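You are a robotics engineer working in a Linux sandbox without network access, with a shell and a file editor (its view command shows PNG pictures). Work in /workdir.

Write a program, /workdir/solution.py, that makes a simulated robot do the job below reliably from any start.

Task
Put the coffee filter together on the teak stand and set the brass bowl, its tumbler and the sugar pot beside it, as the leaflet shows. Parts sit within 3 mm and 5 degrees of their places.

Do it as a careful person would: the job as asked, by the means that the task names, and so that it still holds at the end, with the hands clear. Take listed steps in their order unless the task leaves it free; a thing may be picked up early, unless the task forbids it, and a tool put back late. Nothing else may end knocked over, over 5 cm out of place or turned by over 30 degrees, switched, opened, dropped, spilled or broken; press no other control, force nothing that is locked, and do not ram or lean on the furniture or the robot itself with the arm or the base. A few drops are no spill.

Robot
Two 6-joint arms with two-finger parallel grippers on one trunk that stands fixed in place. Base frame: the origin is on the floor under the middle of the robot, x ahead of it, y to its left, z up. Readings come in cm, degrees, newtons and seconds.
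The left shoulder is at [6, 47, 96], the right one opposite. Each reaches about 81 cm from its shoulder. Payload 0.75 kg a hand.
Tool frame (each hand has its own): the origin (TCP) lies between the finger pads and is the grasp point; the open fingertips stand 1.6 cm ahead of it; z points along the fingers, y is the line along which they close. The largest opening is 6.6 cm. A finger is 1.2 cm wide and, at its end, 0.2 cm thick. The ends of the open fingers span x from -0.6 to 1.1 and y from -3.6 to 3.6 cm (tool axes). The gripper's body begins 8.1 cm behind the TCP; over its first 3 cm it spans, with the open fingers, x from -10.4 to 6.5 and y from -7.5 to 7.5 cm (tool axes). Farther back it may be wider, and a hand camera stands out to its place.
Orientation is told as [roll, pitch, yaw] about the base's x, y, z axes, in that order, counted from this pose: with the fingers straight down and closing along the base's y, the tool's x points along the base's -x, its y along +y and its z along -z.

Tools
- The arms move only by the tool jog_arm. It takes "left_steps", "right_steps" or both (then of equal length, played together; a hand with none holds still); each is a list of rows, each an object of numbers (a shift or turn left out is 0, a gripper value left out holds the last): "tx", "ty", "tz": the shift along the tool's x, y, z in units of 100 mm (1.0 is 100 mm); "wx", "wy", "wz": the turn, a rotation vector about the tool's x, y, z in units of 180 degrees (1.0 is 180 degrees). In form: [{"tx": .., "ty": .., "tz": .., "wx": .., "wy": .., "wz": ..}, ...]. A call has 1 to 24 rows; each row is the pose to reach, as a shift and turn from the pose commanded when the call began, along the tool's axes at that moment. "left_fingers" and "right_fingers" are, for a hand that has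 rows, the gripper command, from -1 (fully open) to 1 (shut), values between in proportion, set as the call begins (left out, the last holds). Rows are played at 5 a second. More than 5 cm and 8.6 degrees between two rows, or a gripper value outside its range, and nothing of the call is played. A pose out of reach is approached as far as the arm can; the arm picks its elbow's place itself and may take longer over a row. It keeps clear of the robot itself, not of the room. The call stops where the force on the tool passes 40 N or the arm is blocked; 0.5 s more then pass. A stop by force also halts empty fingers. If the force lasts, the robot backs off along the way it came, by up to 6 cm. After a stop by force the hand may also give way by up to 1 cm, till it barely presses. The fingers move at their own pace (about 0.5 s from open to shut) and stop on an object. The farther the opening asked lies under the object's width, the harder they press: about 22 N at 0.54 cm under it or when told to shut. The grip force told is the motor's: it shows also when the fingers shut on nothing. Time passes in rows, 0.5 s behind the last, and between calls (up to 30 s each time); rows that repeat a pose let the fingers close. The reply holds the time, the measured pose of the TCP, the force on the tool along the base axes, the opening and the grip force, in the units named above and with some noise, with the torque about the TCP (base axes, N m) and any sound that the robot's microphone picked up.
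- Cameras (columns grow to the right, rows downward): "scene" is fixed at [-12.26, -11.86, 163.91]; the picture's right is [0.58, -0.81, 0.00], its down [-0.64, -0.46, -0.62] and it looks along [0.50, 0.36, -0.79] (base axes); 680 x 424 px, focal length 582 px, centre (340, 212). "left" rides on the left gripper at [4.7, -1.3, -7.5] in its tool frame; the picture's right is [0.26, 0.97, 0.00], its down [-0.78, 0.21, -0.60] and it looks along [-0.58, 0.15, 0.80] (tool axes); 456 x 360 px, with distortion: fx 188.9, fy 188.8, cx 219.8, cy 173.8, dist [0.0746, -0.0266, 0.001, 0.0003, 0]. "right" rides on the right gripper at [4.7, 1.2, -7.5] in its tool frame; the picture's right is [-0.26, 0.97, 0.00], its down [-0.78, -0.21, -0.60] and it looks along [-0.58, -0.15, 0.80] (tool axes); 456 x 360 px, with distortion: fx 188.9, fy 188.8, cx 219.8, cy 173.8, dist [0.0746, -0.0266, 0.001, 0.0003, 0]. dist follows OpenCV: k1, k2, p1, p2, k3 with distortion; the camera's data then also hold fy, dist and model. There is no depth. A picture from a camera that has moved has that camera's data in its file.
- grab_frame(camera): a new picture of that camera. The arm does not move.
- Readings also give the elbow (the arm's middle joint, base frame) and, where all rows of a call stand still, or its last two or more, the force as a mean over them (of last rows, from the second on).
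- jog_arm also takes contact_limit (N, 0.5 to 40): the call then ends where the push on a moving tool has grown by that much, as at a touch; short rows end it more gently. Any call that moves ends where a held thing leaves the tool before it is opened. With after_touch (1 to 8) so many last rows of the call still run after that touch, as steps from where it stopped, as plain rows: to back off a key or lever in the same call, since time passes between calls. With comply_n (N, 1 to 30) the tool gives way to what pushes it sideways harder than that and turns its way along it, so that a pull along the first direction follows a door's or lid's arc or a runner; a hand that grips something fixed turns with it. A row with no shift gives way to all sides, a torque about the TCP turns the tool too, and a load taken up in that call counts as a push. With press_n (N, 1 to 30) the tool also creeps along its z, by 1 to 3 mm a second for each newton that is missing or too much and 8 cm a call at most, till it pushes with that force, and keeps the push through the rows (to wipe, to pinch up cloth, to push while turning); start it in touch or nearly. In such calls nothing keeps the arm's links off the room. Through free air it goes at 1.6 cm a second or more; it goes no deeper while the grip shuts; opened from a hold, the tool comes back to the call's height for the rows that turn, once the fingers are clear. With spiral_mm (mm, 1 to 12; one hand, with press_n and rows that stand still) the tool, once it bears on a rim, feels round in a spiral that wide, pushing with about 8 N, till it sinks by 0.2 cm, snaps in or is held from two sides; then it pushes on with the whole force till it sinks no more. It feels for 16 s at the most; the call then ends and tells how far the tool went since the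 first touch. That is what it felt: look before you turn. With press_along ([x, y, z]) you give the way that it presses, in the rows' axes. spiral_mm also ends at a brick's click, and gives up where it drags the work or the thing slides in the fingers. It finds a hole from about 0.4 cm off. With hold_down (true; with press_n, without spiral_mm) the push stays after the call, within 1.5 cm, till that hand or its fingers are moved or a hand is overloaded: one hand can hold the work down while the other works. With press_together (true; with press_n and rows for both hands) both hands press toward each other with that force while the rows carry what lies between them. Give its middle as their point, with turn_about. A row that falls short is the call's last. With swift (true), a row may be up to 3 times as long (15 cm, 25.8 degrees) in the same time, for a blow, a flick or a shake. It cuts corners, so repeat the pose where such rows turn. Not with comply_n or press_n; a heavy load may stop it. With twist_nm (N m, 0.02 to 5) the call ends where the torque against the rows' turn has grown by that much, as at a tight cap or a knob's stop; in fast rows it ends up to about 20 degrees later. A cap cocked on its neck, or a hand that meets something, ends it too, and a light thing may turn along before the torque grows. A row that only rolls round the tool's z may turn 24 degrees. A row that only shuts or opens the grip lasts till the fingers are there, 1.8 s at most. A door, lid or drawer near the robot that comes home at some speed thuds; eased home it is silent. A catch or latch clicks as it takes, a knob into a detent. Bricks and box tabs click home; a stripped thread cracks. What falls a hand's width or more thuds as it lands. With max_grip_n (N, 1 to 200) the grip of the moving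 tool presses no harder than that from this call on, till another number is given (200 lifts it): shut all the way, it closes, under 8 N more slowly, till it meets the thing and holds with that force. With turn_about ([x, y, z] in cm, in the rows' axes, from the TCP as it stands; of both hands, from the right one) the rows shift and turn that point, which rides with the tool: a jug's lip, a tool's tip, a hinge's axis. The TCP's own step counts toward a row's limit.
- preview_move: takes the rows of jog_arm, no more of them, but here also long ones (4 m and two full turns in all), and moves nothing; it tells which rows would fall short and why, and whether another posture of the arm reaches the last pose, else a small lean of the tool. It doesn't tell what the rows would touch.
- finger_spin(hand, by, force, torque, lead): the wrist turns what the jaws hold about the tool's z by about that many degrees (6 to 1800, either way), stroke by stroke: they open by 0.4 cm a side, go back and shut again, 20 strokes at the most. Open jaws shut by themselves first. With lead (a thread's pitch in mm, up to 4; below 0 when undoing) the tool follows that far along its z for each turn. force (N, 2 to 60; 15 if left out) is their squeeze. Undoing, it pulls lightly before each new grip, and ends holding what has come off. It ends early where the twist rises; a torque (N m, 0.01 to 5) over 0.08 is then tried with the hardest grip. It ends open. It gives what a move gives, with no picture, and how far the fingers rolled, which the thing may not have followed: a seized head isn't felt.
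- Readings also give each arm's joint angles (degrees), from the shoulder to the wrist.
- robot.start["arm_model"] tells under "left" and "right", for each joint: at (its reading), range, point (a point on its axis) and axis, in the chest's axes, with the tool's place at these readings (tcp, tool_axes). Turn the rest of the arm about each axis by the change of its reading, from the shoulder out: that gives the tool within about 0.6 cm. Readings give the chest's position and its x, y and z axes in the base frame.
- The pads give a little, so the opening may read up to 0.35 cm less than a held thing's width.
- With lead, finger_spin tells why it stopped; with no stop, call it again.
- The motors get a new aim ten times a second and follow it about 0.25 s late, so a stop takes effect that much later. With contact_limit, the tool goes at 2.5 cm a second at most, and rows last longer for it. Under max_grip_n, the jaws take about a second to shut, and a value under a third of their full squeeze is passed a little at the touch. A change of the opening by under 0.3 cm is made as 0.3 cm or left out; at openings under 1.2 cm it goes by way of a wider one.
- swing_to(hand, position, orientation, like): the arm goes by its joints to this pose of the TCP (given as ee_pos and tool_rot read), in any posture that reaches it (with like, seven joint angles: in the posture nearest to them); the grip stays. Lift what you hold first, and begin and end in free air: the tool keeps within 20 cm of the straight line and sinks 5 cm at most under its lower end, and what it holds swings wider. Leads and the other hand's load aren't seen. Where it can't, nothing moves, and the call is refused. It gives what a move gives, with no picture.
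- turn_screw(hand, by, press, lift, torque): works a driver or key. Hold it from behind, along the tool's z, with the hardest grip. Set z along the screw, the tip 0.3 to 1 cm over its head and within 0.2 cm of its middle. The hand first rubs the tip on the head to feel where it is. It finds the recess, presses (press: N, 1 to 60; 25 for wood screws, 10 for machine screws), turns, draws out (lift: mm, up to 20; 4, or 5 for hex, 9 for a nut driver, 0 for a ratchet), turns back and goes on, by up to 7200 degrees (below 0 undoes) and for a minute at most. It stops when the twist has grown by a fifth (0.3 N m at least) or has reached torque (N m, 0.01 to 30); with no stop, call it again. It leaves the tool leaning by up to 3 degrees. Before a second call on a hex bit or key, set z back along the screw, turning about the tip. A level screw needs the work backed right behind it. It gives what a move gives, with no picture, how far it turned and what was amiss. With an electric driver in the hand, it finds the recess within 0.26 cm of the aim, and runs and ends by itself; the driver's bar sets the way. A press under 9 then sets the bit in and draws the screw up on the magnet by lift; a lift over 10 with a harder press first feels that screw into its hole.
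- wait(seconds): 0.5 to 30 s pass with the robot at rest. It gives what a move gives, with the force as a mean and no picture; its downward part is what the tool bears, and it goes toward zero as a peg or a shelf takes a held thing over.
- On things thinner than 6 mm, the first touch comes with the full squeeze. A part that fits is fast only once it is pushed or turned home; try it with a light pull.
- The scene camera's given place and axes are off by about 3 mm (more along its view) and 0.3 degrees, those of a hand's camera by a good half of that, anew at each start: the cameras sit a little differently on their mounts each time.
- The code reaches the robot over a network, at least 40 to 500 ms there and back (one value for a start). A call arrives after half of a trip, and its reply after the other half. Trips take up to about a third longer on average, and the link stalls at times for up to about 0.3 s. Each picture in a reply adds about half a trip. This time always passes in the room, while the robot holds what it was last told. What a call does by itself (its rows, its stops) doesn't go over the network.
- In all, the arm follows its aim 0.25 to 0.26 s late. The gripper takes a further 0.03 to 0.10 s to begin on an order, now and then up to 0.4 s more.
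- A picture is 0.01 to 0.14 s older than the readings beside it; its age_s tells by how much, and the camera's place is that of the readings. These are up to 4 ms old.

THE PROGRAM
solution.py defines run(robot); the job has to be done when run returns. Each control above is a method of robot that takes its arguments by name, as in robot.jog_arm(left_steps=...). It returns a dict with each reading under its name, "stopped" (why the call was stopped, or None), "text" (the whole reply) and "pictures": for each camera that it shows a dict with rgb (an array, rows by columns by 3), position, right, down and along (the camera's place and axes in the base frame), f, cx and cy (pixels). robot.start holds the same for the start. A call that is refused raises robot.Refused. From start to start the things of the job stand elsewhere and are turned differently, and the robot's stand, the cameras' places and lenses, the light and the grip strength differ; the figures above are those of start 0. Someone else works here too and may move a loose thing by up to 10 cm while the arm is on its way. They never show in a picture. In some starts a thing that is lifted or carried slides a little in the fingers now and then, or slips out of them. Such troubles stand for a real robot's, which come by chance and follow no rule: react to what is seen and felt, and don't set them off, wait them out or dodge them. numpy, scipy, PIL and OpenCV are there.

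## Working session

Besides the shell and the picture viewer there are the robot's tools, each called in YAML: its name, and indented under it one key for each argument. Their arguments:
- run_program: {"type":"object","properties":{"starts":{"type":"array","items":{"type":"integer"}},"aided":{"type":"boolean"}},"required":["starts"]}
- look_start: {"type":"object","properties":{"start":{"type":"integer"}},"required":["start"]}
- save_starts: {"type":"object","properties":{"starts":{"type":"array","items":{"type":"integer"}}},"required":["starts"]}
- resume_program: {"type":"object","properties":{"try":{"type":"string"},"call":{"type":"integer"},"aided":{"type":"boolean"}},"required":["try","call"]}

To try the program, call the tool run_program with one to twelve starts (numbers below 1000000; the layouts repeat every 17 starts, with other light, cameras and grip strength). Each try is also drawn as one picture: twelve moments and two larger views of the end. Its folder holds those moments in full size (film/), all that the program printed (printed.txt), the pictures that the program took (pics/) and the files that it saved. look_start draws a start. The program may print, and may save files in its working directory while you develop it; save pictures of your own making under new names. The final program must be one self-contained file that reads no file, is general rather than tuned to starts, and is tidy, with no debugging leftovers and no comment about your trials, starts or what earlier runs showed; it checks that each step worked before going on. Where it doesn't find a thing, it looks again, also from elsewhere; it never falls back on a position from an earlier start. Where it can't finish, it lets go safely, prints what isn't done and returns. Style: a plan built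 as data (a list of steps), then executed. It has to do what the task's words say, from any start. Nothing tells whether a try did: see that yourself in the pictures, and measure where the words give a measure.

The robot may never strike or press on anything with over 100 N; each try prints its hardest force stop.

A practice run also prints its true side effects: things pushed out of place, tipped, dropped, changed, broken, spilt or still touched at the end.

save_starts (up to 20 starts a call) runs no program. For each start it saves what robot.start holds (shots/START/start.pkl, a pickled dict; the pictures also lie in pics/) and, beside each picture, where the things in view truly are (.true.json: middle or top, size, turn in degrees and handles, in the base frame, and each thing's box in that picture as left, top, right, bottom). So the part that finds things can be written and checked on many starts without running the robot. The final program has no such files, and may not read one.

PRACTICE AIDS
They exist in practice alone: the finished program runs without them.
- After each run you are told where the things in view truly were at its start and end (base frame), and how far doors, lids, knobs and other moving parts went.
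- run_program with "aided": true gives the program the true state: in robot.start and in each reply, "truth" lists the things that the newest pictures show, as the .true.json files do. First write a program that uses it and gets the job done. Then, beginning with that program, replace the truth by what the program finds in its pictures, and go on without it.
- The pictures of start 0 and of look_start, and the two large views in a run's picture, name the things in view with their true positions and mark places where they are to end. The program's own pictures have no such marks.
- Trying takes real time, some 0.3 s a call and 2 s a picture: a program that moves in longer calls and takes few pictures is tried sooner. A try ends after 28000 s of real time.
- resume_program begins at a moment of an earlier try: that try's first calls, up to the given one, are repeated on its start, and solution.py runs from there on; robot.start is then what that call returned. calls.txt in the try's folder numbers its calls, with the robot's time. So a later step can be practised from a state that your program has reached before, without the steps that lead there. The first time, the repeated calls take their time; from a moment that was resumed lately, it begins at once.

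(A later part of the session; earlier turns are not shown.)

```bash
cd /workdir; cat src/5_arm* src/6_planning*
```

```text
# --------------------------------------------------------------------------------------- arm

class Arm:
    """One arm, with running estimates of how it errs and of how its joints stick."""
    JOINTS = [0, 1, 3, 4, 5, 6]
    BASE, OFFSET, FLEX, PLAY, MOUNT = (slice(k, k + 6) for k in range(0, 30, 6))
    ERROR_SPREAD = np.array([1.5, 1.5, 0.7, 0.15, 0.15, 0.5,
                             1, 1, 1, 2.5, 2.5, 2.5,
                             0, 0.15, 0.15, 0.5, 0.5, 0.5,
                             0.08, 0.08, 0.08, 0.12, 0.12, 0.12,
                             0.17, 0.17, 0.35, 0.2, 0.2, 0.2])
    FRICTION = np.array([0.3, 0.55, 0.38, 0.25, 0.15, 0.25])

    def __init__(self, robot, side):
        self.robot, self.side, self.sign = robot, side, 1 if side == 'left' else -1
        start = robot.start
        model, chest = start['arm_model'][side], np.array(start['chest position'])
        self.home, self.limits, pivots, axes = (np.array(model[key], float)[self.JOINTS]
                                                for key in ('at', 'range', 'point', 'axis'))
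        self.pivots, self.axes = pivots + chest, unit(axes)
        self.shoulder = self.pivots[1]
        self.home_tool = frame(model['tcp'] + chest, Rotation.from_matrix(
            np.transpose(model['tool_axes'])).as_matrix())
        self.errors, self.covariance = np.zeros(30), np.diag(self.ERROR_SPREAD ** 2)
        self.lead = np.c_[np.zeros((6, 2)), self.FRICTION]
        self.lead_covariance = np.tile(np.diag([0.15, 0.1, 0.08]) ** 2, (6, 1, 1))
        self.read(start)
        self.mount = inverse(self.reading) @ Picture(start['pictures'][side]).pose
        self.parking = np.r_[self.shoulder + [19, -5 * self.sign, 14], 0, 0, 0]
        self.gate = np.r_[self.shoulder + [19, -20 * self.sign, 14], 0, 0, 0]
        self.last_seen, self.aim, self.held = self.joints, None, None
        self.mount_known = self.anchored = False

    @property
    def loaded(self):
        return self.held is not None and self.opening > 0.06

    def read(self, reply):
        self.reading = tool_frame(np.r_[reply[self.side + '_ee_pos'], reply[self.side + '_tool_rot']])
        self.opening = reply[self.side + '_opening']
        coarse = np.array(reply[self.side + '_joint angles'])[self.JOINTS]
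        self.joints = self.solve(self.reading, coarse, lambda joints: self.chain(joints)[0])[0]

    def chain(self, joints):
        """The tool's frame, and the joints' pivots and axes, as the motors tell them."""
        link, pivots, axes = frame(np.zeros(joints.shape[:-1] + (3,))), [], []
        for k, (pivot, axis) in enumerate(zip(self.pivots, self.axes)):
            pivots.append(link[..., :3, :3] @ pivot + link[..., :3, 3])
            axes.append(link[..., :3, :3] @ axis)
            rotation = turn((joints[..., k:k + 1] - self.home[k]) * axis)
            link = link @ frame(pivot - rotation @ pivot, rotation)
        return link @ self.home_tool, np.stack(pivots, -2), np.stack(axes, -2)

    def loads(self, joints):
        """Roughly the torque of gravity on each joint, in N m."""
        tool, pivots, axes = self.chain(joints)
        masses = ((0.8, pivots[..., 1:3, :].mean(-2), 1), (0.9, pivots[..., 3, :], 3),
                  (0.8, carry(tool, np.array([[-1.8, 0, -11]]))[..., 0, :], 5))
        return sum(-0.1 * mass * np.cross(axes, place[..., None, :] - pivots)[..., 2]
                   * (np.arange(6) <= last) for mass, place, last in masses)

    def tool(self, joints=None, errors=None):
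        """Where the tool truly is."""
        joints = self.joints if joints is None else joints
        errors = self.errors if errors is None else errors
        bent = (joints + errors[..., self.OFFSET] + errors[..., self.PLAY]
                + errors[..., self.FLEX] * self.loads(joints))
        base = frame(self.shoulder) @ nudge(errors[..., self.BASE]) @ frame(-self.shoulder)
        return base @ self.chain(bent)[0]

    def camera_on_tool(self, errors):
        return self.mount @ nudge(errors[..., self.MOUNT])

    def camera(self, errors):
        return self.tool(errors=errors) @ self.camera_on_tool(errors)

    def pose(self):
        """The true pose, with the yaw counted on so that it tells how the wrist is wound."""
        pose = tool_pose(self.tool())
        return wound(pose, pose[5] + self.joints[5] - self.joints_for(pose)[0][5])

    def solve(self, targets, joints, forward):
        """Joint angles that bring `forward` to the targets, and how far it stays off."""
        for _ in range(25):
            now = forward(joints)
            miss = np.concatenate([targets[..., :3, 3] - now[..., :3, 3], 20 * np.radians(
                angles(targets[..., :3, :3] @ np.swapaxes(now[..., :3, :3], -1, -2)))], -1)
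            if np.abs(miss).max() < 1e-3:
                break
            _, pivots, axes = self.chain(joints)
            rates = np.concatenate([np.cross(axes, now[..., None, :3, 3] - pivots), 20 * axes], -1)
            step = np.degrees(np.linalg.solve(rates @ np.swapaxes(rates, -1, -2) + 0.1 * np.eye(6),
                                              rates @ miss[..., None])[..., 0])
            joints = joints + step * 20 / np.maximum(20, np.abs(step).max(-1, keepdims=True))
        return joints, length(miss)

    def joints_for(self, poses):
        """Joint angles for true poses, and the room left to the nearest joint limit."""
        targets = tool_frame(poses)
        wrist = targets[..., :3, 3] - 20 * targets[..., :3, 2] - self.shoulder
        waist = -bearing(wrist)
        guess = np.stack(np.broadcast_arrays(waist, 20, 70, 0, 80, waist + poses[..., 5]), -1)
        joints, miss = self.solve(targets, guess, self.tool)
        room = np.minimum(joints - self.limits[:, 0], self.limits[:, 1] - joints).min(-1)
        room = np.min([room, joints[..., 4] - 15, joints[..., 2] - 20], 0)
        return joints, np.where(miss < 0.02, room, -90)

    def viewpoints(self, places, height, pitches, yaws):
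        """Poses at a height over the table from which places are seen clear of the fingers."""
        poses = np.stack(np.broadcast_arrays(0, 0, TABLE + height, 0, pitches, yaws), -1)
        tools = tool_frame(poses)
        eyes, sights = (tools @ self.mount)[:, :3, 3] - places, tools[:, :3, :3] @ [-0.21, 0, 1]
        poses[:, :2] = (sights * eyes[:, 2:] / sights[:, 2:] - eyes)[:, :2]
        return poses

    def anchor(self, camera):
        """Takes the likeliest errors that put the camera at this frame as a first estimate."""
        errors, noise = self.errors, np.diag(np.repeat([0.2, 0.4], 3) ** 2)
        for _ in range(3):
            misses = step_of(inverse(camera) @ self.camera(np.vstack([errors, errors + 1e-3 * np.eye(30)])))
            slopes = (misses[1:] - misses[0]).T / 1e-3
            errors = self.errors + self.covariance @ slopes.T @ np.linalg.solve(
                slopes @ self.covariance @ slopes.T + noise, slopes @ (errors - self.errors) - misses[0])
        self.errors = errors

    def doubt(self):
        """Takes back some trust in the estimate, so that a wrong one can be put right."""
        spread = 0.2 * self.ERROR_SPREAD
        spread[self.MOUNT] = 0
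        self.covariance, self.anchored = self.covariance + np.diag(spread ** 2), False

    def forget_play(self):
        """The play in the gears is taken up anew once the joints have moved."""
        keep = np.ones(30)
        keep[self.PLAY] = np.exp(-0.05 - np.abs(self.joints - self.last_seen).max() / 8)
        self.errors, self.last_seen = self.errors * keep, self.joints
        self.covariance = (self.covariance * np.outer(keep, keep)
                           + np.diag((1 - keep ** 2) * self.ERROR_SPREAD ** 2))

    def take_over(self):
        """Commands the pose where the arm stands, so that later rows count from a known one."""
        pose = tool_pose(self.reading)
        like = np.insert(self.joints, 2, 0.0)
        self.aim = self.reading
        with suppress(self.robot.Refused):
            self.read(self.robot.swing_to(hand=self.side, position=pose[:3].tolist(),
                                          orientation=pose[3:].tolist(), like=like.tolist()))

    def play(self, aims, opening=None):
        """Plays commanded frames as rows."""
        for first in range(0, len(aims), 24):
            steps = step_of(inverse(self.aim) @ aims[first:first + 24]) / np.repeat([10, 180], 3)
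            order = {self.side + '_steps': [dict(zip(('tx', 'ty', 'tz', 'wx', 'wy', 'wz'), row))
                                            for row in steps.tolist()]}
            if opening is not None:
                order[self.side + '_fingers'] = float(np.clip(1 - opening / 3.3, -1, 1))
            reply = self.robot.jog_arm(**order)
            self.aim = aims[first:first + 24][-1]
            self.read(reply)
            if reply['stopped'] or 'out of reach' in reply['text']:
                self.take_over()
                raise Trouble(f"the {self.side} arm was stopped: {reply['stopped']}")

    def grip(self, opening):
        if self.aim is None:
            self.take_over()
        self.play(np.array([self.aim] * 4), opening)

    def move(self, *waypoints, pace=3.0, free=True, opening=None):
        """Follows straight lines through true poses, leading each joint by its sag and friction."""
        if self.aim is None:
            self.take_over()
        poses = spaced([self.pose(), *waypoints], pace)
        joints, room = self.joints_for(poses)
        if room.min() < -12 or (np.clip(joints, *self.limits.T) != joints).any():
            raise Trouble(f'the {self.side} arm does not reach')
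        strides = np.diff(np.vstack([self.joints, joints]), axis=0)
        heading = np.clip(strides / 0.08, -1, 1)
        terms = np.stack([self.loads(joints), np.ones_like(joints), heading], -1)
        aims = joints + (terms * self.lead).sum(-1)
        before = self.joints
        self.play(self.chain(np.vstack([aims, aims[-1:]]))[0], opening)
        if free:
            self.learn_lead(terms[-1], aims[-1] - self.joints, np.abs(joints[-1] - before))

    def settle(self, target, tolerance, tries, point=(0, 0, 0)):
        """Repeats a small move until a point of the tool is where it should be; tells the miss."""
        for _ in range(tries):
            self.move(target, pace=1.5)
            miss = length(((self.tool() - tool_frame(target)) @ [*point, 1])[:3] * [1, 1, 0.6])
            if miss < tolerance:
                break
        return miss

    def lower(self, target, height):
        """Goes down from a height to just under a pose, in stages, and no farther once caught."""
        for level in np.linspace(height, -0.2, int(np.ceil((height + 0.2) / 1.6)) + 1)[1:]:
            self.move(raised(target, level), pace=0.4, free=False)
            if self.pose()[2] > target[2] + level + 0.6:
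                break

    def learn_lead(self, terms, lead, travel):
        for k in np.flatnonzero(travel > 0.1):
            covariance = self.lead_covariance[k] + np.diag([0, 0.02, 0.01]) ** 2
            noise = 0.15 + 0.03 * min(travel.max(), 10)
            gain = covariance @ terms[k] / (terms[k] @ covariance @ terms[k] + noise ** 2)
            self.lead[k] += gain * np.clip(lead[k] - terms[k] @ self.lead[k], -0.8, 0.8)
            self.lead_covariance[k] = covariance - np.outer(gain, terms[k] @ covariance)


def spaced(waypoints, pace):
    """Poses along the waypoints, `pace` cm or twice as many degrees apart, easing in and out."""
    waypoints = np.array(waypoints, float)
    legs = np.diff(waypoints, axis=0)
    rows = np.maximum(length(legs[:, :3]), length(legs[:, 3:]) / 2) / pace
    poses = []
    for start, leg, count in zip(waypoints, legs, rows):
        ends = [0.2, 0.7] if count > 1.5 else []
        middle = np.linspace(0.7 * bool(ends), count - 0.7 * bool(ends),
                             1 + int(np.ceil(count - 1.4 * bool(ends))))[1:]
        shares = np.r_[ends, middle, [count - 0.2, count] if ends else []] / max(count, 1e-9)
        poses += [start + share * leg for share in (shares if len(shares) else [1])]
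    return np.array(poses)


def stops(waypoints, stride):
    """The waypoints after the first, and poses between them at most `stride` apart on the level."""
    return [pose for start, end in zip(waypoints, waypoints[1:]) if length(end - start) > 0.1
            for pose in np.linspace(start, end, 2 + int(length((end - start)[:2]) / stride))[1:]]


# ---------------------------------------------------------------------------------- planning

Grasp = namedtuple('Grasp', 'cost arm part load yaw')

IMPOSSIBLE = 100
cost_of = operator.itemgetter(0)

HAND = np.array([[x, y, -9.7, 1.7] for x in (-1.4, 1.4) for y in (-6, -3, 0, 3, 6)]
                + [[4.8, y, -8.9, 1.9] for y in (-1.3, 1.3)]
                + [[-8.3, 0, -10.8, 2.4], [-7.5, 0, -13, 2.4], [-4.5, 0, -12, 2.4],
                   [0, 0, -13.5, 4], [0, 0, -17, 3.5], [0, 0, -20, 3.5]])
FINGER = np.array([[0.3, 0.1, 1.2, 0.5], [0.3, 0.4, -0.2, 0.75], [0.4, 0.8, -1.8, 1.1],
                   [0.4, 1.1, -3.5, 1.5], [0.7, 1.4, -5.8, 2.1]])


def planned_hold(part, grip, lean, side):
    """The part's frame in the tool's when it is gripped with this lean, on this side."""
    axes = tool_frame([0, 0, 0, -side * grip.roll, lean, 0])[:3, :3]
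    contact = grip.height * UP
    if grip.kind == 'wall':
        lip = part.radius - grip.width / 2 - 0.11 * grip.depth
        contact += side * lip * unit(axes[:, 1] * [1, 1, 0]) - [0.4 * grip.depth * axes[0, 2], 0, 0]
    return inverse(frame(contact - axes @ grip.contact, axes))


def holding_poses(hold, place, yaws):
    """Tool poses at these yaws that have the held part upright with its foot on the place."""
    pose = tool_pose(inverse(hold))
    yaws = np.asarray(yaws, float)
    poses = np.zeros(yaws.shape + (6,)) + pose
    poses[..., :3] = place + turn((yaws - pose[5])[..., None] * UP) @ pose[:3]
    poses[..., 5] = yaws
    return poses


class Space:
    """The room that the hand has among the parts.

    The leaflet and tall kitchen things stand behind and to the left of the working area, so the
    hand keeps within that area or above them, as far as it can.
    """
    TALL, PLATFORM_TOP, PLATFORM_FRONT = 28.0, 83.0, 23.0

    def __init__(self, stand, bodies):
        self.stand, self.bodies = stand, bodies
        places = carry(inverse(stand.pose), np.array([body.place for body in bodies.values()]))
        (front, right, _), (back, left, _) = places.min(0), places.max(0)
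        self.back = STAND.half_depth + 2.5
        self.left = max(left + 3, STAND.half_width + 10)
        self.front = min(front, -12) - 5
        grid = np.mgrid[front - 2:back:7j, right:self.left - 2.5:17j, :1]
        self.spots = carry(stand.pose, grid.reshape(3, -1).T)

    def without(self, part):
        """The room as it will be once a part is picked up."""
        space = copy.copy(self)
        space.bodies = {other: body for other, body in self.bodies.items() if other is not part}
        return space

    def judge(self, arm, poses, opening, touching=None, load=None):
        """For each pose: room to the joint limits, gap to things, and overhang out of the area.

        The fingers may touch what stands at the place `touching`.  A `load` needs less room below
        than beside it, so that it is carried low.
        """
        joints, room = arm.joints_for(poses)
        tools, pivots = tool_frame(poses), arm.chain(joints)[1]
        balls = np.vstack([(FINGER + [0, opening / 2, 0, 0]) * [1, side, 1, 1] for side in (-1, 1)]
                          + [HAND])
        forearm = np.moveaxis(np.linspace(pivots[..., 4, :], pivots[..., 2, :], 7)[1:], 0, -2)
        hull = carry(load.pose, load.shape.hull) if load else np.zeros((0, 3))
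        centres = np.concatenate([carry(tools, balls[:, :3]), forearm,
                                  carry(tools, hull) + (2 - HEADROOM) * UP], -2)
        radii = np.r_[balls[:, 3], np.full(6, 3.0), np.zeros(len(hull))]
        local = carry(inverse(self.stand.pose), centres)
        x, y, z = np.moveaxis(local, -1, 0)
        gaps = [z, length(np.maximum(0, np.abs(local) - STAND.corner)),
                (centres[..., ::2] - [self.PLATFORM_FRONT, self.PLATFORM_TOP]).max(-1)]
        for body in self.bodies.values():
            gaps.append(body.distance(centres))
            if touching is not None and length((body.place - touching)[:2]) < 1.5:
                gaps[-1][..., :2 * len(FINGER)] = 9
        gaps = np.min(gaps, 0)
        if touching is not None:
            gaps[..., :2 * len(FINGER)] += 0.5
        beyond = np.maximum(x - self.back, np.minimum(y - self.left, x - self.front))
        overhang = np.minimum(beyond, self.TALL - z) + radii
        return room, (gaps - radii).min(-1), np.maximum(0, overhang.max(-1))

    def costs(self, arm, poses, place, rise, opening, squareness):
        """How awkward it is to work at a place in each pose and up to `rise` above it."""
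        column = raised(poses, np.linspace([0], [rise], 3))
        room, gap, overhang = self.judge(arm, column, opening, place)
        room, gap, overhang = room.min(0), gap.min(0), overhang.max(0)
        askew = poses[:, 5] - bearing(self.stand.pose[:3, 0])
        slant = 180 - tilt_of(tool_frame(poses))
        return (IMPOSSIBLE * ((room < 3) | (gap < -0.25)) + 0.1 * np.maximum(0, 12 - room)
                + 25 * (gap < 0.1) + 2 * np.maximum(0, 1.5 - gap) ** 2
                + 2 * overhang * (1 + overhang) + squareness * (askew / 45) ** 2 + (slant / 35) ** 2)

    def best_pose(self, arm, hold, place, rise, opening, squareness):
        """The lowest cost of holding something upright at a place, and the pose for that."""
        poses = holding_poses(hold, place, bearing(place - arm.shoulder) + np.arange(-120, 121, 10))
        costs = self.costs(arm, poses, place, rise, opening, squareness)
        return costs.min(), poses[costs.argmin()]

    def best_grasp(self, arms, part, sequel):
        """The cheapest grasp, where `sequel` tells the cost of going on with an arm and a load."""
        body, grasps = self.bodies[part], []
        spins = frame(np.zeros(3), turn(np.outer(np.arange(0, 360, 10), UP)))
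        for arm, (rank, grip) in itertools.product(arms, enumerate(body.shape.grips)):
            for lean, side in itertools.product(body.shape.leans(grip), grip.sides):
                holds = planned_hold(body.shape, grip, lean, side) @ spins
                poses = wound(tool_pose(body.pose @ inverse(holds)), bearing(body.place - arm.shoulder))
                costs = rank + self.costs(arm, poses, body.place, HOVER, grip.gape, 0.1)
                load, cost = Load(body.shape, grip, holds[costs.argmin()]), costs.min()
                if cost < IMPOSSIBLE:
                    cost += sequel(arm, load)[0]
                grasps.append(Grasp(cost, arm, part, load, poses[costs.argmin(), 5]))
        return min(grasps, key=cost_of)

    def free_spots(self, shape, near):
        """Costs and places, among those where the parts first stood, with room for a shape."""
        beyond = np.abs(carry(inverse(self.stand.pose), self.spots)) - STAND.corner
        gaps = [length(np.maximum(0, beyond)), self.spots[:, 0] - self.PLATFORM_FRONT]
        gaps += [body.distance(self.spots + 2.5 * UP) for body in self.bodies.values()]
        gaps = np.min(gaps, 0) - shape.radius
        costs = 0.08 * length(self.spots - near) + np.maximum(0, 2.5 - gaps) ** 2
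        roomy = gaps >= min(0.5, gaps.max())
        return sorted(zip(costs[roomy], self.spots[roomy]), key=cost_of)[:6]

    def best_spot(self, near, arm, load):
        """The lowest cost of standing a load on a free spot near a place, and the pose for that.

        It may be left leaning, but better so little that it falls upright by itself.
        """
        shape, lean = load.shape, 180 - tilt_of(load.pose)
        axis = unit(np.cross(UP, load.pose[2, :3]))
        steep = np.degrees(np.arctan(shape.profile[0, 0] / shape.height))
        best = (np.inf, None)
        for tilt in np.arange(max(0, lean - 65), lean + 5, 7.5):
            level = load.pose @ inverse(shape.tipped(tilt, axis))
            risk = min((tilt / steep) ** 4, 20)
            for extra, spot in self.free_spots(shape, near):
                if risk + extra < best[0]:
                    cost, pose = self.best_pose(arm, level, spot, HEADROOM, load.grip.slack, 0)
                    best = min(best, (cost + risk + extra, pose), key=cost_of)
        return best

    def route(self, arm, goal, opening):
        """Waypoints to a pose, as low and as direct as the things on the way allow."""
        ends = np.array([arm.pose(), goal])
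        _, gaps, overhangs = self.judge(arm, ends, opening, load=arm.held)
        floor, options = ends[:, 2].max(), []
        for height in np.arange(floor, max(floor, 111) + 0.1, 1.5):
            for inward in (0, 4, 9):
                tops = ends.copy()
                tops[:, :2] -= inward * unit(ends[:, :2] - arm.shoulder[:2])
                tops[:, 2] = height
                poses = spaced([ends[0], *tops, goal], 2)
                room, gap, overhang = self.judge(arm, poses, opening, load=arm.held)
                needed = (gaps + 0.4 * length(poses[:, None, :2] - ends[:, :2])).min(1).clip(max=2)
                fault = (IMPOSSIBLE * (room.min() < 2) + 5 * max(0, (needed - gap).max() - 0.2)
                         + 3 * max(0, overhang.max() - overhangs.max() - 0.2))
                if fault == 0:
                    return [*tops, goal]
                options.append((fault + 0.01 * (height + inward), [*tops, goal]))
        return min(options, key=cost_of)[1]
```

```bash
cd /workdir; cat src/7_workplace* src/8_handling*
```

```text
# --------------------------------------------------------------------------------- workplace

class Workplace:
    """What is known of the table, and the ways of looking that keep it up to date."""
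    # Viewpoints as (arm, x and y from the stand's middle, height, yaw).
    SURVEY = [(1, -7, -14, 30, 0), (1, -7, 0, 27, 20), (0, -7, 12, 30, 0), (0, -7, -4, 27, -20),
              (0, -14, 16, 31, 25), (0, 0, 8, 33, -40), (1, -14, -18, 31, -25), (1, 0, -8, 33, 40),
              (1, -19, -10, 28, 0), (0, -19, 12, 28, 0)]
    # Spreads of the pose: of the stand, which slides easily, and of parts.
    CREEP = [0.06, 0.06, 0, 0, 0, 0.15]
    STANDING = [0.4, 0.4, 0.02, 0, 0, 0]
    PERCHED = [0.3, 0.3, 0.3, 3, 3, 0]
    SEATED = [0.05, 0.05, 0.02, 0, 0, 0]
    LYING = [0.4, 0.4, 0.1, 2, 2, 5]

    def __init__(self, robot):
        self.robot = robot
        self.arms = [Arm(robot, 'left'), Arm(robot, 'right')]
        self.stand, self.space, self.working = None, None, None
        self.bodies, self.seated, self.mistakes = {}, set(), []

    def grab(self, camera):
        return Picture(self.robot.grab_frame(camera=camera)['pictures'][camera])

    def snap(self, arm):
        """A picture from the hand, placed by the arm's estimate and with the fingers masked."""
        picture, fingers = self.grab(arm.side), Fingers(arm.opening)
        arm.forget_play()
        if arm.opening > WIDE_OPEN - 0.1 and not arm.mount_known:
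            fit = EdgeFit(picture, fingers, lambda errors: inverse(arm.camera_on_tool(errors)))
            result = fit.solve(arm.errors, arm.covariance)
            if fit.match > 0.45:
                (arm.errors, arm.covariance), arm.mount_known = result, True
        for finger, side in enumerate((-1, 1)):
            for hull in fingers.hulls(side):
                picture.hide(carry(inverse(arm.camera_on_tool(arm.errors)), hull), finger)
        picture.pose = arm.camera(arm.errors)
        return picture

    def measure(self, arm, picture, parts=()):
        """Fits the load, the stand and the parts, which corrects the arm too; returns the fits."""
        bodies = [body for body in (arm.held, self.stand) if body]
        bodies += [self.bodies[part] for part in parts]
        spreads = np.concatenate([body.spread for body in bodies])
        values = np.r_[arm.errors, np.zeros(len(spreads))]
        covariance = block_diag(arm.covariance, np.diag(spreads ** 2))

        def pose(values, body):
            if body not in bodies:
                return body.pose
            return body.moved(values[..., 30 + 6 * bodies.index(body):][..., :6])

        def view(values, body):
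            if body is arm.held:
                return inverse(arm.camera_on_tool(values[..., :30])) @ pose(values, body)
            seen = inverse(arm.camera(values[..., :30]))
            if body.shape in self.seated:
                seen = seen @ pose(values, self.stand) @ inverse(self.stand.pose)
            return seen @ pose(values, body)

        fits = {}
        for body in bodies:
            blockers = [(other.shape, view(values, other))
                        for other in (arm.held, *self.bodies.values()) if other not in (None, body)]
            fit = fits[body.shape] = EdgeFit(picture, body.shape, partial(view, body=body),
                                             blockers, body if body is arm.held else None)
            result = fit.solve(values, covariance)
            if fit.match > 0.4:
                values, covariance = result
        arm.errors, arm.covariance = values[:30], covariance[:30, :30]
        picture.pose = arm.camera(arm.errors)
        for body in bodies:
            if body is not self.stand:
                body.pose = pose(values, body)
        self.shift_stand(pose(values, self.stand))
        return fits

    def sight(self, arm, part):
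        """Measures a part that should lie under the hand."""
        body = self.bodies[part]
        expected = body.place
        fits = self.measure(arm, self.snap(arm), [part])
        match = fits[body.shape].match
        note('sight', part.name, told(fits), body.place, tilt_of(body.pose), length(body.place - expected))
        if match < 0.42:
            self.mistakes.append(body)
        if match < 0.42 or length(body.place - expected) > 1:
            raise Trouble(f'the {part.name} is not where it was')

    def shift_stand(self, pose):
        for part in self.seated:
            self.bodies[part].pose = pose @ inverse(self.stand.pose) @ self.bodies[part].pose
        self.stand.pose = pose

    def draw_back(self, arm):
        """Brings the hand from wherever it starts to its parking place, keeping it high."""
        outward = arm.pose()[:2] - arm.shoulder[:2]
        near = arm.parking.copy()
        near[:2] = arm.shoulder[:2] + 22 * unit(outward)
        near[5] = bearing(outward) / 2
        arm.move(near, arm.parking, opening=WIDE_OPEN)

    def go(self, arm, goal, opening=None):
        """Travels to a pose over the table, with the other arm out of the way."""
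        if self.working is not arm:
            self.park()
            self.working = arm
            arm.move(arm.gate, opening=opening)
        waypoints = self.space.route(arm, goal, opening or arm.opening) if self.space else [goal]
        arm.move(*waypoints, opening=opening)

    def park(self):
        arm = self.working
        if arm:
            self.go(arm, arm.gate)
            arm.move(arm.parking)
            self.working = None

    def arm_for(self, place):
        """The arm at work if it has the place well within reach, or else the nearer one."""
        if self.working and length((place - self.working.shoulder)[:2]) < 66:
            return self.working
        return min(self.arms, key=lambda arm: length(place - arm.shoulder))

    def view(self, arm, place, height, yaw=0):
        """A picture of the place from as steeply above as the arm reaches."""
        pitches, shares = np.mgrid[10:-50:-10, 1:0.4:-0.1].T.reshape(-1, 2).T
        places = place + np.outer(1 - shares, arm.shoulder - place) * [1, 1, 0]
        poses = arm.viewpoints(places, height, pitches, yaw)
        self.go(arm, poses[(arm.joints_for(poses)[1] > 6).argmax()], WIDE_OPEN)
        return self.snap(arm)

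    def stand_in(self, picture, spread=(1, 1, 1, 3, 3, 3)):
        """The stand's pose as a picture shows it, or None."""
        best, room = (0.55, None), inverse(picture.pose)
        for _, guess in stand_guesses(picture)[:3]:
            blockers = [(part, room @ guess @ inverse(self.stand.pose) @ body.pose
                         if part in self.seated else room @ body.pose)
                        for part, body in self.bodies.items()]
            fit = EdgeFit(picture, STAND, lambda steps: room @ guess @ nudge(steps), blockers)
            step, _ = fit.solve(np.zeros(6), np.diag(spread) ** 2)
            if fit.count > 120 and fit.match > best[0]:
                best = (fit.match, guess @ nudge(step))
        return best[1]

    def find_stand(self):
        """Finds the stand with the scene camera or, failing that, with a hand's."""
        pose = self.stand_in(self.grab('scene'), [1, 1, 0, 0, 0, 3])
        for arm, (x, y) in itertools.product(self.arms, ((46, 8), (52, 0), (42, 20), (42, -12))):
            if pose is None:
                pose = self.stand_in(self.view(arm, np.array([x, y * arm.sign, TABLE + 3]), 32))
        if pose is None:
            raise Trouble('the stand is not to be seen')
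        self.stand = Body(STAND, flat_on_table(pose), self.CREEP)

    def locate(self, arm, picture):
        """Finds from the stand where a picture was taken; tells whether that worked."""
        seen = None if arm.anchored else self.stand_in(picture)
        if seen is not None:
            ends = np.array([[0, -STAND.half_width, 0], [0, STAND.half_width, 0]])
            moved = length(carry(seen, ends) - carry(self.stand.pose, ends)).max()
            if self.space and moved > 2:
                self.shift_stand(flat_on_table(seen))
            arm.anchor(self.stand.pose @ inverse(seen) @ picture.pose)
        arm.anchored = self.measure(arm, picture)[STAND].match > 0.5
        return arm.anchored

    def likeness(self, pictures, part, level):
        """How much every place looks like the part; less so where it was looked for in vain."""
        return pooled([likeness(picture, part, level) for picture in pictures]) - sum(
            0.15 * (length(TopView.grid - body.place[:2]) < 1.5)
            for body in self.mistakes if body.shape is part)

    def on_stand(self):
        """Which places of a top view lie on the stand."""
        places = carry(inverse(self.stand.pose), TopView.points(0))
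        return (np.abs(places) < STAND.corner).all(-1)

    def recognise(self, pictures, parts):
        """Places the parts where the pictures agree on them, the surest first; returns the rest."""
        on_stand = self.on_stand()
        maps = {part: np.where(on_stand, self.likeness(pictures, part, STAND.height),
                               self.likeness(pictures, part, 0)) for part in parts}
        taken = [body for part, body in self.bodies.items() if part not in parts]
        while maps:
            for (part, scores), body in itertools.product(maps.items(), taken):
                apart = 0.7 * (part.radius + body.shape.radius)
                scores[length(TopView.grid - body.place[:2]) < apart] = -1
            part = max(maps, key=lambda part: maps[part].max() - part.sure)
            if maps[part].max() < part.sure:
                break
            cell = np.unravel_index(maps.pop(part).argmax(), on_stand.shape)
            level, spread = (STAND.height, self.PERCHED) if on_stand[cell] else (0, self.STANDING)
            self.bodies[part] = Body(part, frame(TopView.points(level)[cell]), spread)
            taken = [self.bodies[part]]
        return list(maps)

    def survey(self, parts):
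        """Looks from one viewpoint after the other until all the parts are recognised."""
        pictures, missing = [], parts
        for count, (side, x, y, height, yaw) in enumerate(self.SURVEY):
            arm = self.arms[side]
            picture = self.view(arm, carry(self.stand.pose, np.array([[x, y, 3]]))[0], height, yaw)
            if self.locate(arm, picture):
                pictures.append(picture)
            if count % 2 and count > 2 and len(pictures) > 1:
                missing = self.recognise(pictures, parts)
                if not missing and all(arm.anchored for arm in self.arms):
                    break
        note('survey', len(pictures), [part.name for part in missing])
        if len(pictures) < 2:
            self.stand = None if self.space is None else self.stand
            raise Trouble('the stand is not to be seen from the hands')
        self.space = self.space or Space(self.stand, self.bodies)
        return pictures, missing

    def patches(self, pictures, part):
        """Places in the working area that have a part's colour, the likeliest first."""
        scores = pooled([patchiness(picture, part.toppled or part) for picture in pictures])
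        x, y, _ = np.moveaxis(carry(inverse(self.stand.pose), TopView.points(0)), -1, 0)
        scores[(x < -24) | (x > 9) | (np.abs(y) > 28)] = 0
        for body in self.space.without(part).bodies.values():
            scores[length(TopView.grid - body.place[:2]) < body.shape.radius + 1] = 0
        while scores.max() > 0.1:
            cell = np.unravel_index(scores.argmax(), scores.shape)
            yield TopView.points(STAND.height * self.on_stand()[cell])[cell]
            scores[length(TopView.grid - TopView.grid[cell]) < 3.5] = 0

    def try_out(self, pictures, part, body):
        """Fits a guess at how a part rests, and tells how well that serves."""
        others = [other for other in self.space.without(part).bodies.values()
                  if length(other.place - body.place) < 15]
        fit = JointFit(pictures, body, others)
        body.pose = body.moved(fit.solve(np.zeros(6), np.diag(body.spread) ** 2, [(1, 0.3)])[0])
        return fit.match - 0.05 * sum(length(other.place - body.place) < 1.5
                                      for other in self.mistakes if other.shape is body.shape)

    def find_fallen(self, pictures, part, hints):
        """Looks for a part that may lean or lie, at the hinted places and where its colour is."""
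        best = (0.45, None)
        for place in itertools.islice(itertools.chain(hints, self.patches(pictures, part)), 18):
            guesses = [part.resting(place, tilt, heading, [1, 1, 0.5, 8, 8, 0])
                       for tilt, step in ((0, 360), (25, 60)) for heading in range(0, 360, step)]
            if part.toppled:
                guesses += [part.toppled.resting(place, part.toppled.tilt, heading,
                                                 [1, 1, 0.15, 1, 1, 10]) for heading in range(0, 360, 30)]
            scored = [(self.try_out(pictures, part, body), body) for body in guesses]
            note('  fallen?', place, ' | '.join(f'{s:.2f} t{tilt_of(b.pose):.0f} h{bearing(b.pose[:3, 2]):.0f}' for s, b in sorted(scored, key=cost_of)[:-5:-1]))
            best = max(best, *scored, key=cost_of)
            if best[0] > 0.55:
                break
        body = best[1]
        if body:
            body.spread = self.PERCHED if body.shape is part else self.LYING
            self.bodies[part] = body
            if body.shape is part.toppled and body.shape.tilt == 90:
                self.tell_ends_apart(pictures, part)

    def view_end(self, body, sign=0, height=16):
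        """A picture from where an end of a lying pot shows well, and the arm that took it."""
        arm = self.arm_for(body.place)
        pitches, yaws = np.mgrid[-45:-15:10, -120:121:10].reshape(2, -1)
        poses = arm.viewpoints(body.pivot, height, pitches, yaws + bearing(body.place - arm.shoulder))
        facing = unit((tool_frame(poses) @ arm.mount)[:, :3, 3] - body.pivot) @ body.pose[:3, 2]
        costs = self.space.costs(arm, poses, None, 0, WIDE_OPEN, 0) - 20 * (sign * facing if sign else np.abs(facing))
        self.go(arm, poses[costs.argmin()], WIDE_OPEN)
        return arm, self.snap(arm)

    def tell_ends_apart(self, pictures, part):
        """Looks at an end of a lying pot, as its outline is alike either way round."""
        body = self.bodies[part]
        arm, picture = self.view_end(body)
        fits = self.measure(arm, picture, [part])
        note('ends', told(fits), np.array([foot_evidence(picture, body) for picture in (picture, *pictures)]))
        if sum(foot_evidence(picture, body) for picture in (picture, *pictures)) < 0:
            body.pose = body.pose @ frame(part.height * UP, turn(np.array([180, 0, 0])))


# ---------------------------------------------------------------------------------- handling

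class Handling(Workplace):
    """Picks parts up, carries them and lets them go, checking every move."""

    def __init__(self, robot):
        super().__init__(robot)
        self.grasp, self.lifted = None, set()

    def grasp_pose(self, height):
        """The pose of the chosen grasp, so far short of the part as it was last measured."""
        _, _, part, load, yaw = self.grasp
        body = self.bodies[part]
        way = body.pose[:3, 2] if body.shape is part else UP
        return wound(tool_pose(frame(height * way) @ body.pose @ inverse(load.pose)), yaw)

    def make_room(self, grasp, sequel):
        """Sets a loose neighbour aside if that allows for a much better grasp."""
        place = self.bodies[grasp.part].place
        for other, body in self.space.without(grasp.part).bodies.items():
            if other not in self.seated and length(body.place - place) < 13:
                better = self.space.without(other).best_grasp(self.arms, grasp.part, sequel)
                if better.cost < min(grasp.cost - 15, IMPOSSIBLE):
                    self.stand_aside(other, body.place + 8 * unit(body.place - place))
                    raise Trouble(f'the {other.name} was in the way')

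    def reach_for(self, part, sequel, may_make_room=True):
        """Chooses a grasp and brings the open fingers just over the part, measuring it twice."""
        grasp = self.space.best_grasp(self.arms, part, sequel)
        if grasp.cost > 15 and may_make_room:
            self.make_room(grasp, sequel)
        if grasp.cost > IMPOSSIBLE:
            raise Trouble(f'no grasp serves for the {part.name}')
        self.grasp, arm = grasp, grasp.arm
        note('grasp', part.name, grasp.cost, arm.side, grasp.load.grip.height, self.grasp_pose(0))
        self.go(arm, self.grasp_pose(max(HOVER, grasp.load.clearance + 1)), WIDE_OPEN)
        self.sight(arm, part)
        arm.settle(self.grasp_pose(grasp.load.clearance), 0.15, 2)
        self.sight(arm, part)
        return arm

    def pick_up(self):
        _, arm, part, planned, _ = self.grasp
        arm.grip(planned.grip.gape)
        arm.settle(self.grasp_pose(planned.clearance), 0.1, 2)
        miss = arm.settle(self.grasp_pose(0), 0.12, 3)
        note('at grasp', miss)
        if miss > 0.5:
            raise Trouble(f'the fingers did not get round the {part.name}')
        arm.grip(0)
        if not planned.grip.fits(arm.opening):
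            raise Trouble(f'the fingers did not close on the {part.name}')
        hold = inverse(arm.tool()) @ self.bodies.pop(part).pose
        hold[1, 3] = planned.place[1]
        arm.held = Load(planned.shape, planned.grip, hold)
        self.lifted.add(part)
        arm.move(raised(arm.pose(), 2.0), pace=1.0)
        self.check_load(arm)

    def check_load(self, arm, seats=()):
        """Measures how the load sits in the hand and where the hand is; returns the fits."""
        load = arm.held
        if not load.grip.fits(arm.opening):
            raise Trouble(f'the {load.shape.name} is not properly in the hand')
        fits = self.measure(arm, self.snap(arm), seats)
        note('load', told(fits), (arm.tool() @ load.pose)[:3, 3], tilt_of(arm.tool() @ load.pose), load.place, arm.opening)
        if fits[load.shape].refuted:
            raise Trouble(f'the {load.shape.name} is not seen in the hand')
        load.match = min(load.match, fits[load.shape].match)
        return fits

    def has_slid(self, arm):
        """Looks whether the load has slid in the fingers, and if so follows it."""
        load, before, eye = arm.held, arm.held.pose, inverse(arm.camera_on_tool(arm.errors))
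        slides = load.grip.slides(load.grasped, -arm.tool()[2, :3])
        if not arm.loaded:
            raise Trouble(f'the {load.shape.name} has slipped out')
        if arm.opening < load.grip.width / 2:
            load.pose = slides[-1]
        else:
            picture, best = self.snap(arm), 0.4
            for pose in (before, *slides):
                body = Load(load.shape, load.grip, pose)
                fit = EdgeFit(picture, load.shape, lambda steps: eye @ body.moved(steps), held=body)
                step, _ = fit.solve(np.zeros(6), np.diag(body.spread) ** 2)
                if fit.match > best:
                    best, load.pose = fit.match + 0.03, body.moved(step)
                if pose is before and fit.match > 0.85 * load.match:
                    break
                note('   slide?', fit.match, fit.count, body.moved(step)[:3, 3], tilt_of(arm.tool() @ body.moved(step)))
        return length(carry(load.pose - before, load.shape.hull)).max() > 0.7

    def bring(self, arm, choose, rise):
        """Carries the load to `rise` over a pose, which it chooses anew if the load slides.

        A load that has slid would drag, so it is looked at every few cm.
        """
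        for _ in range(4):
            pose = choose(arm, arm.held)[1]
            route = self.space.route(arm, raised(pose, rise), arm.opening)
            for stop in stops([arm.pose(), *route], 3.5):
                arm.move(stop, pace=2.0)
                if self.has_slid(arm):
                    note('SLID', arm.held.place, arm.opening)
                    break
            else:
                return pose
        raise Trouble(f'the {arm.held.shape.name} keeps sliding')

    def let_go(self):
        """Opens the fingers a little and draws them back, clear of the part."""
        _, arm, part, planned, _ = self.grasp
        if arm.loaded:
            self.bodies[part] = Body(part, frame((arm.tool() @ arm.held.pose)[:3, 3]), self.PERCHED)
        arm.grip(max(planned.grip.slack, arm.opening))
        arm.held = self.grasp = None
        back = -arm.tool()[:3, 2]
        arm.move(arm.pose() + np.r_[back, 0, 0, 0] * planned.clearance / max(back[2], 0.6), pace=1.5)

    def set_down(self, arm, near):
        """Lowers the load onto a free spot near a place, as upright as its hold allows."""
        self.has_slid(arm)
        pose = self.bring(arm, partial(self.space.best_spot, near), HEADROOM)
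        note('aside', pose, tilt_of(tool_frame(pose) @ arm.held.pose))
        arm.lower(pose, HEADROOM)

    def stand_aside(self, part, near, may_make_room=False):
        """Picks up a part, which may lie, and stands it near a place."""
        arm = self.reach_for(part, partial(self.space.without(part).best_spot, near), may_make_room)
        self.pick_up()
        self.set_down(arm, near)
        self.let_go()

    def free_hand(self):
        """Sets down what is still in the hand, and draws the fingers back."""
        if self.grasp:
            arm = self.grasp.arm
            for _ in range(2):
                with suppress(Trouble):
                    if arm.loaded:
                        self.set_down(arm, arm.pose()[:3])
                    break
            self.let_go()
```

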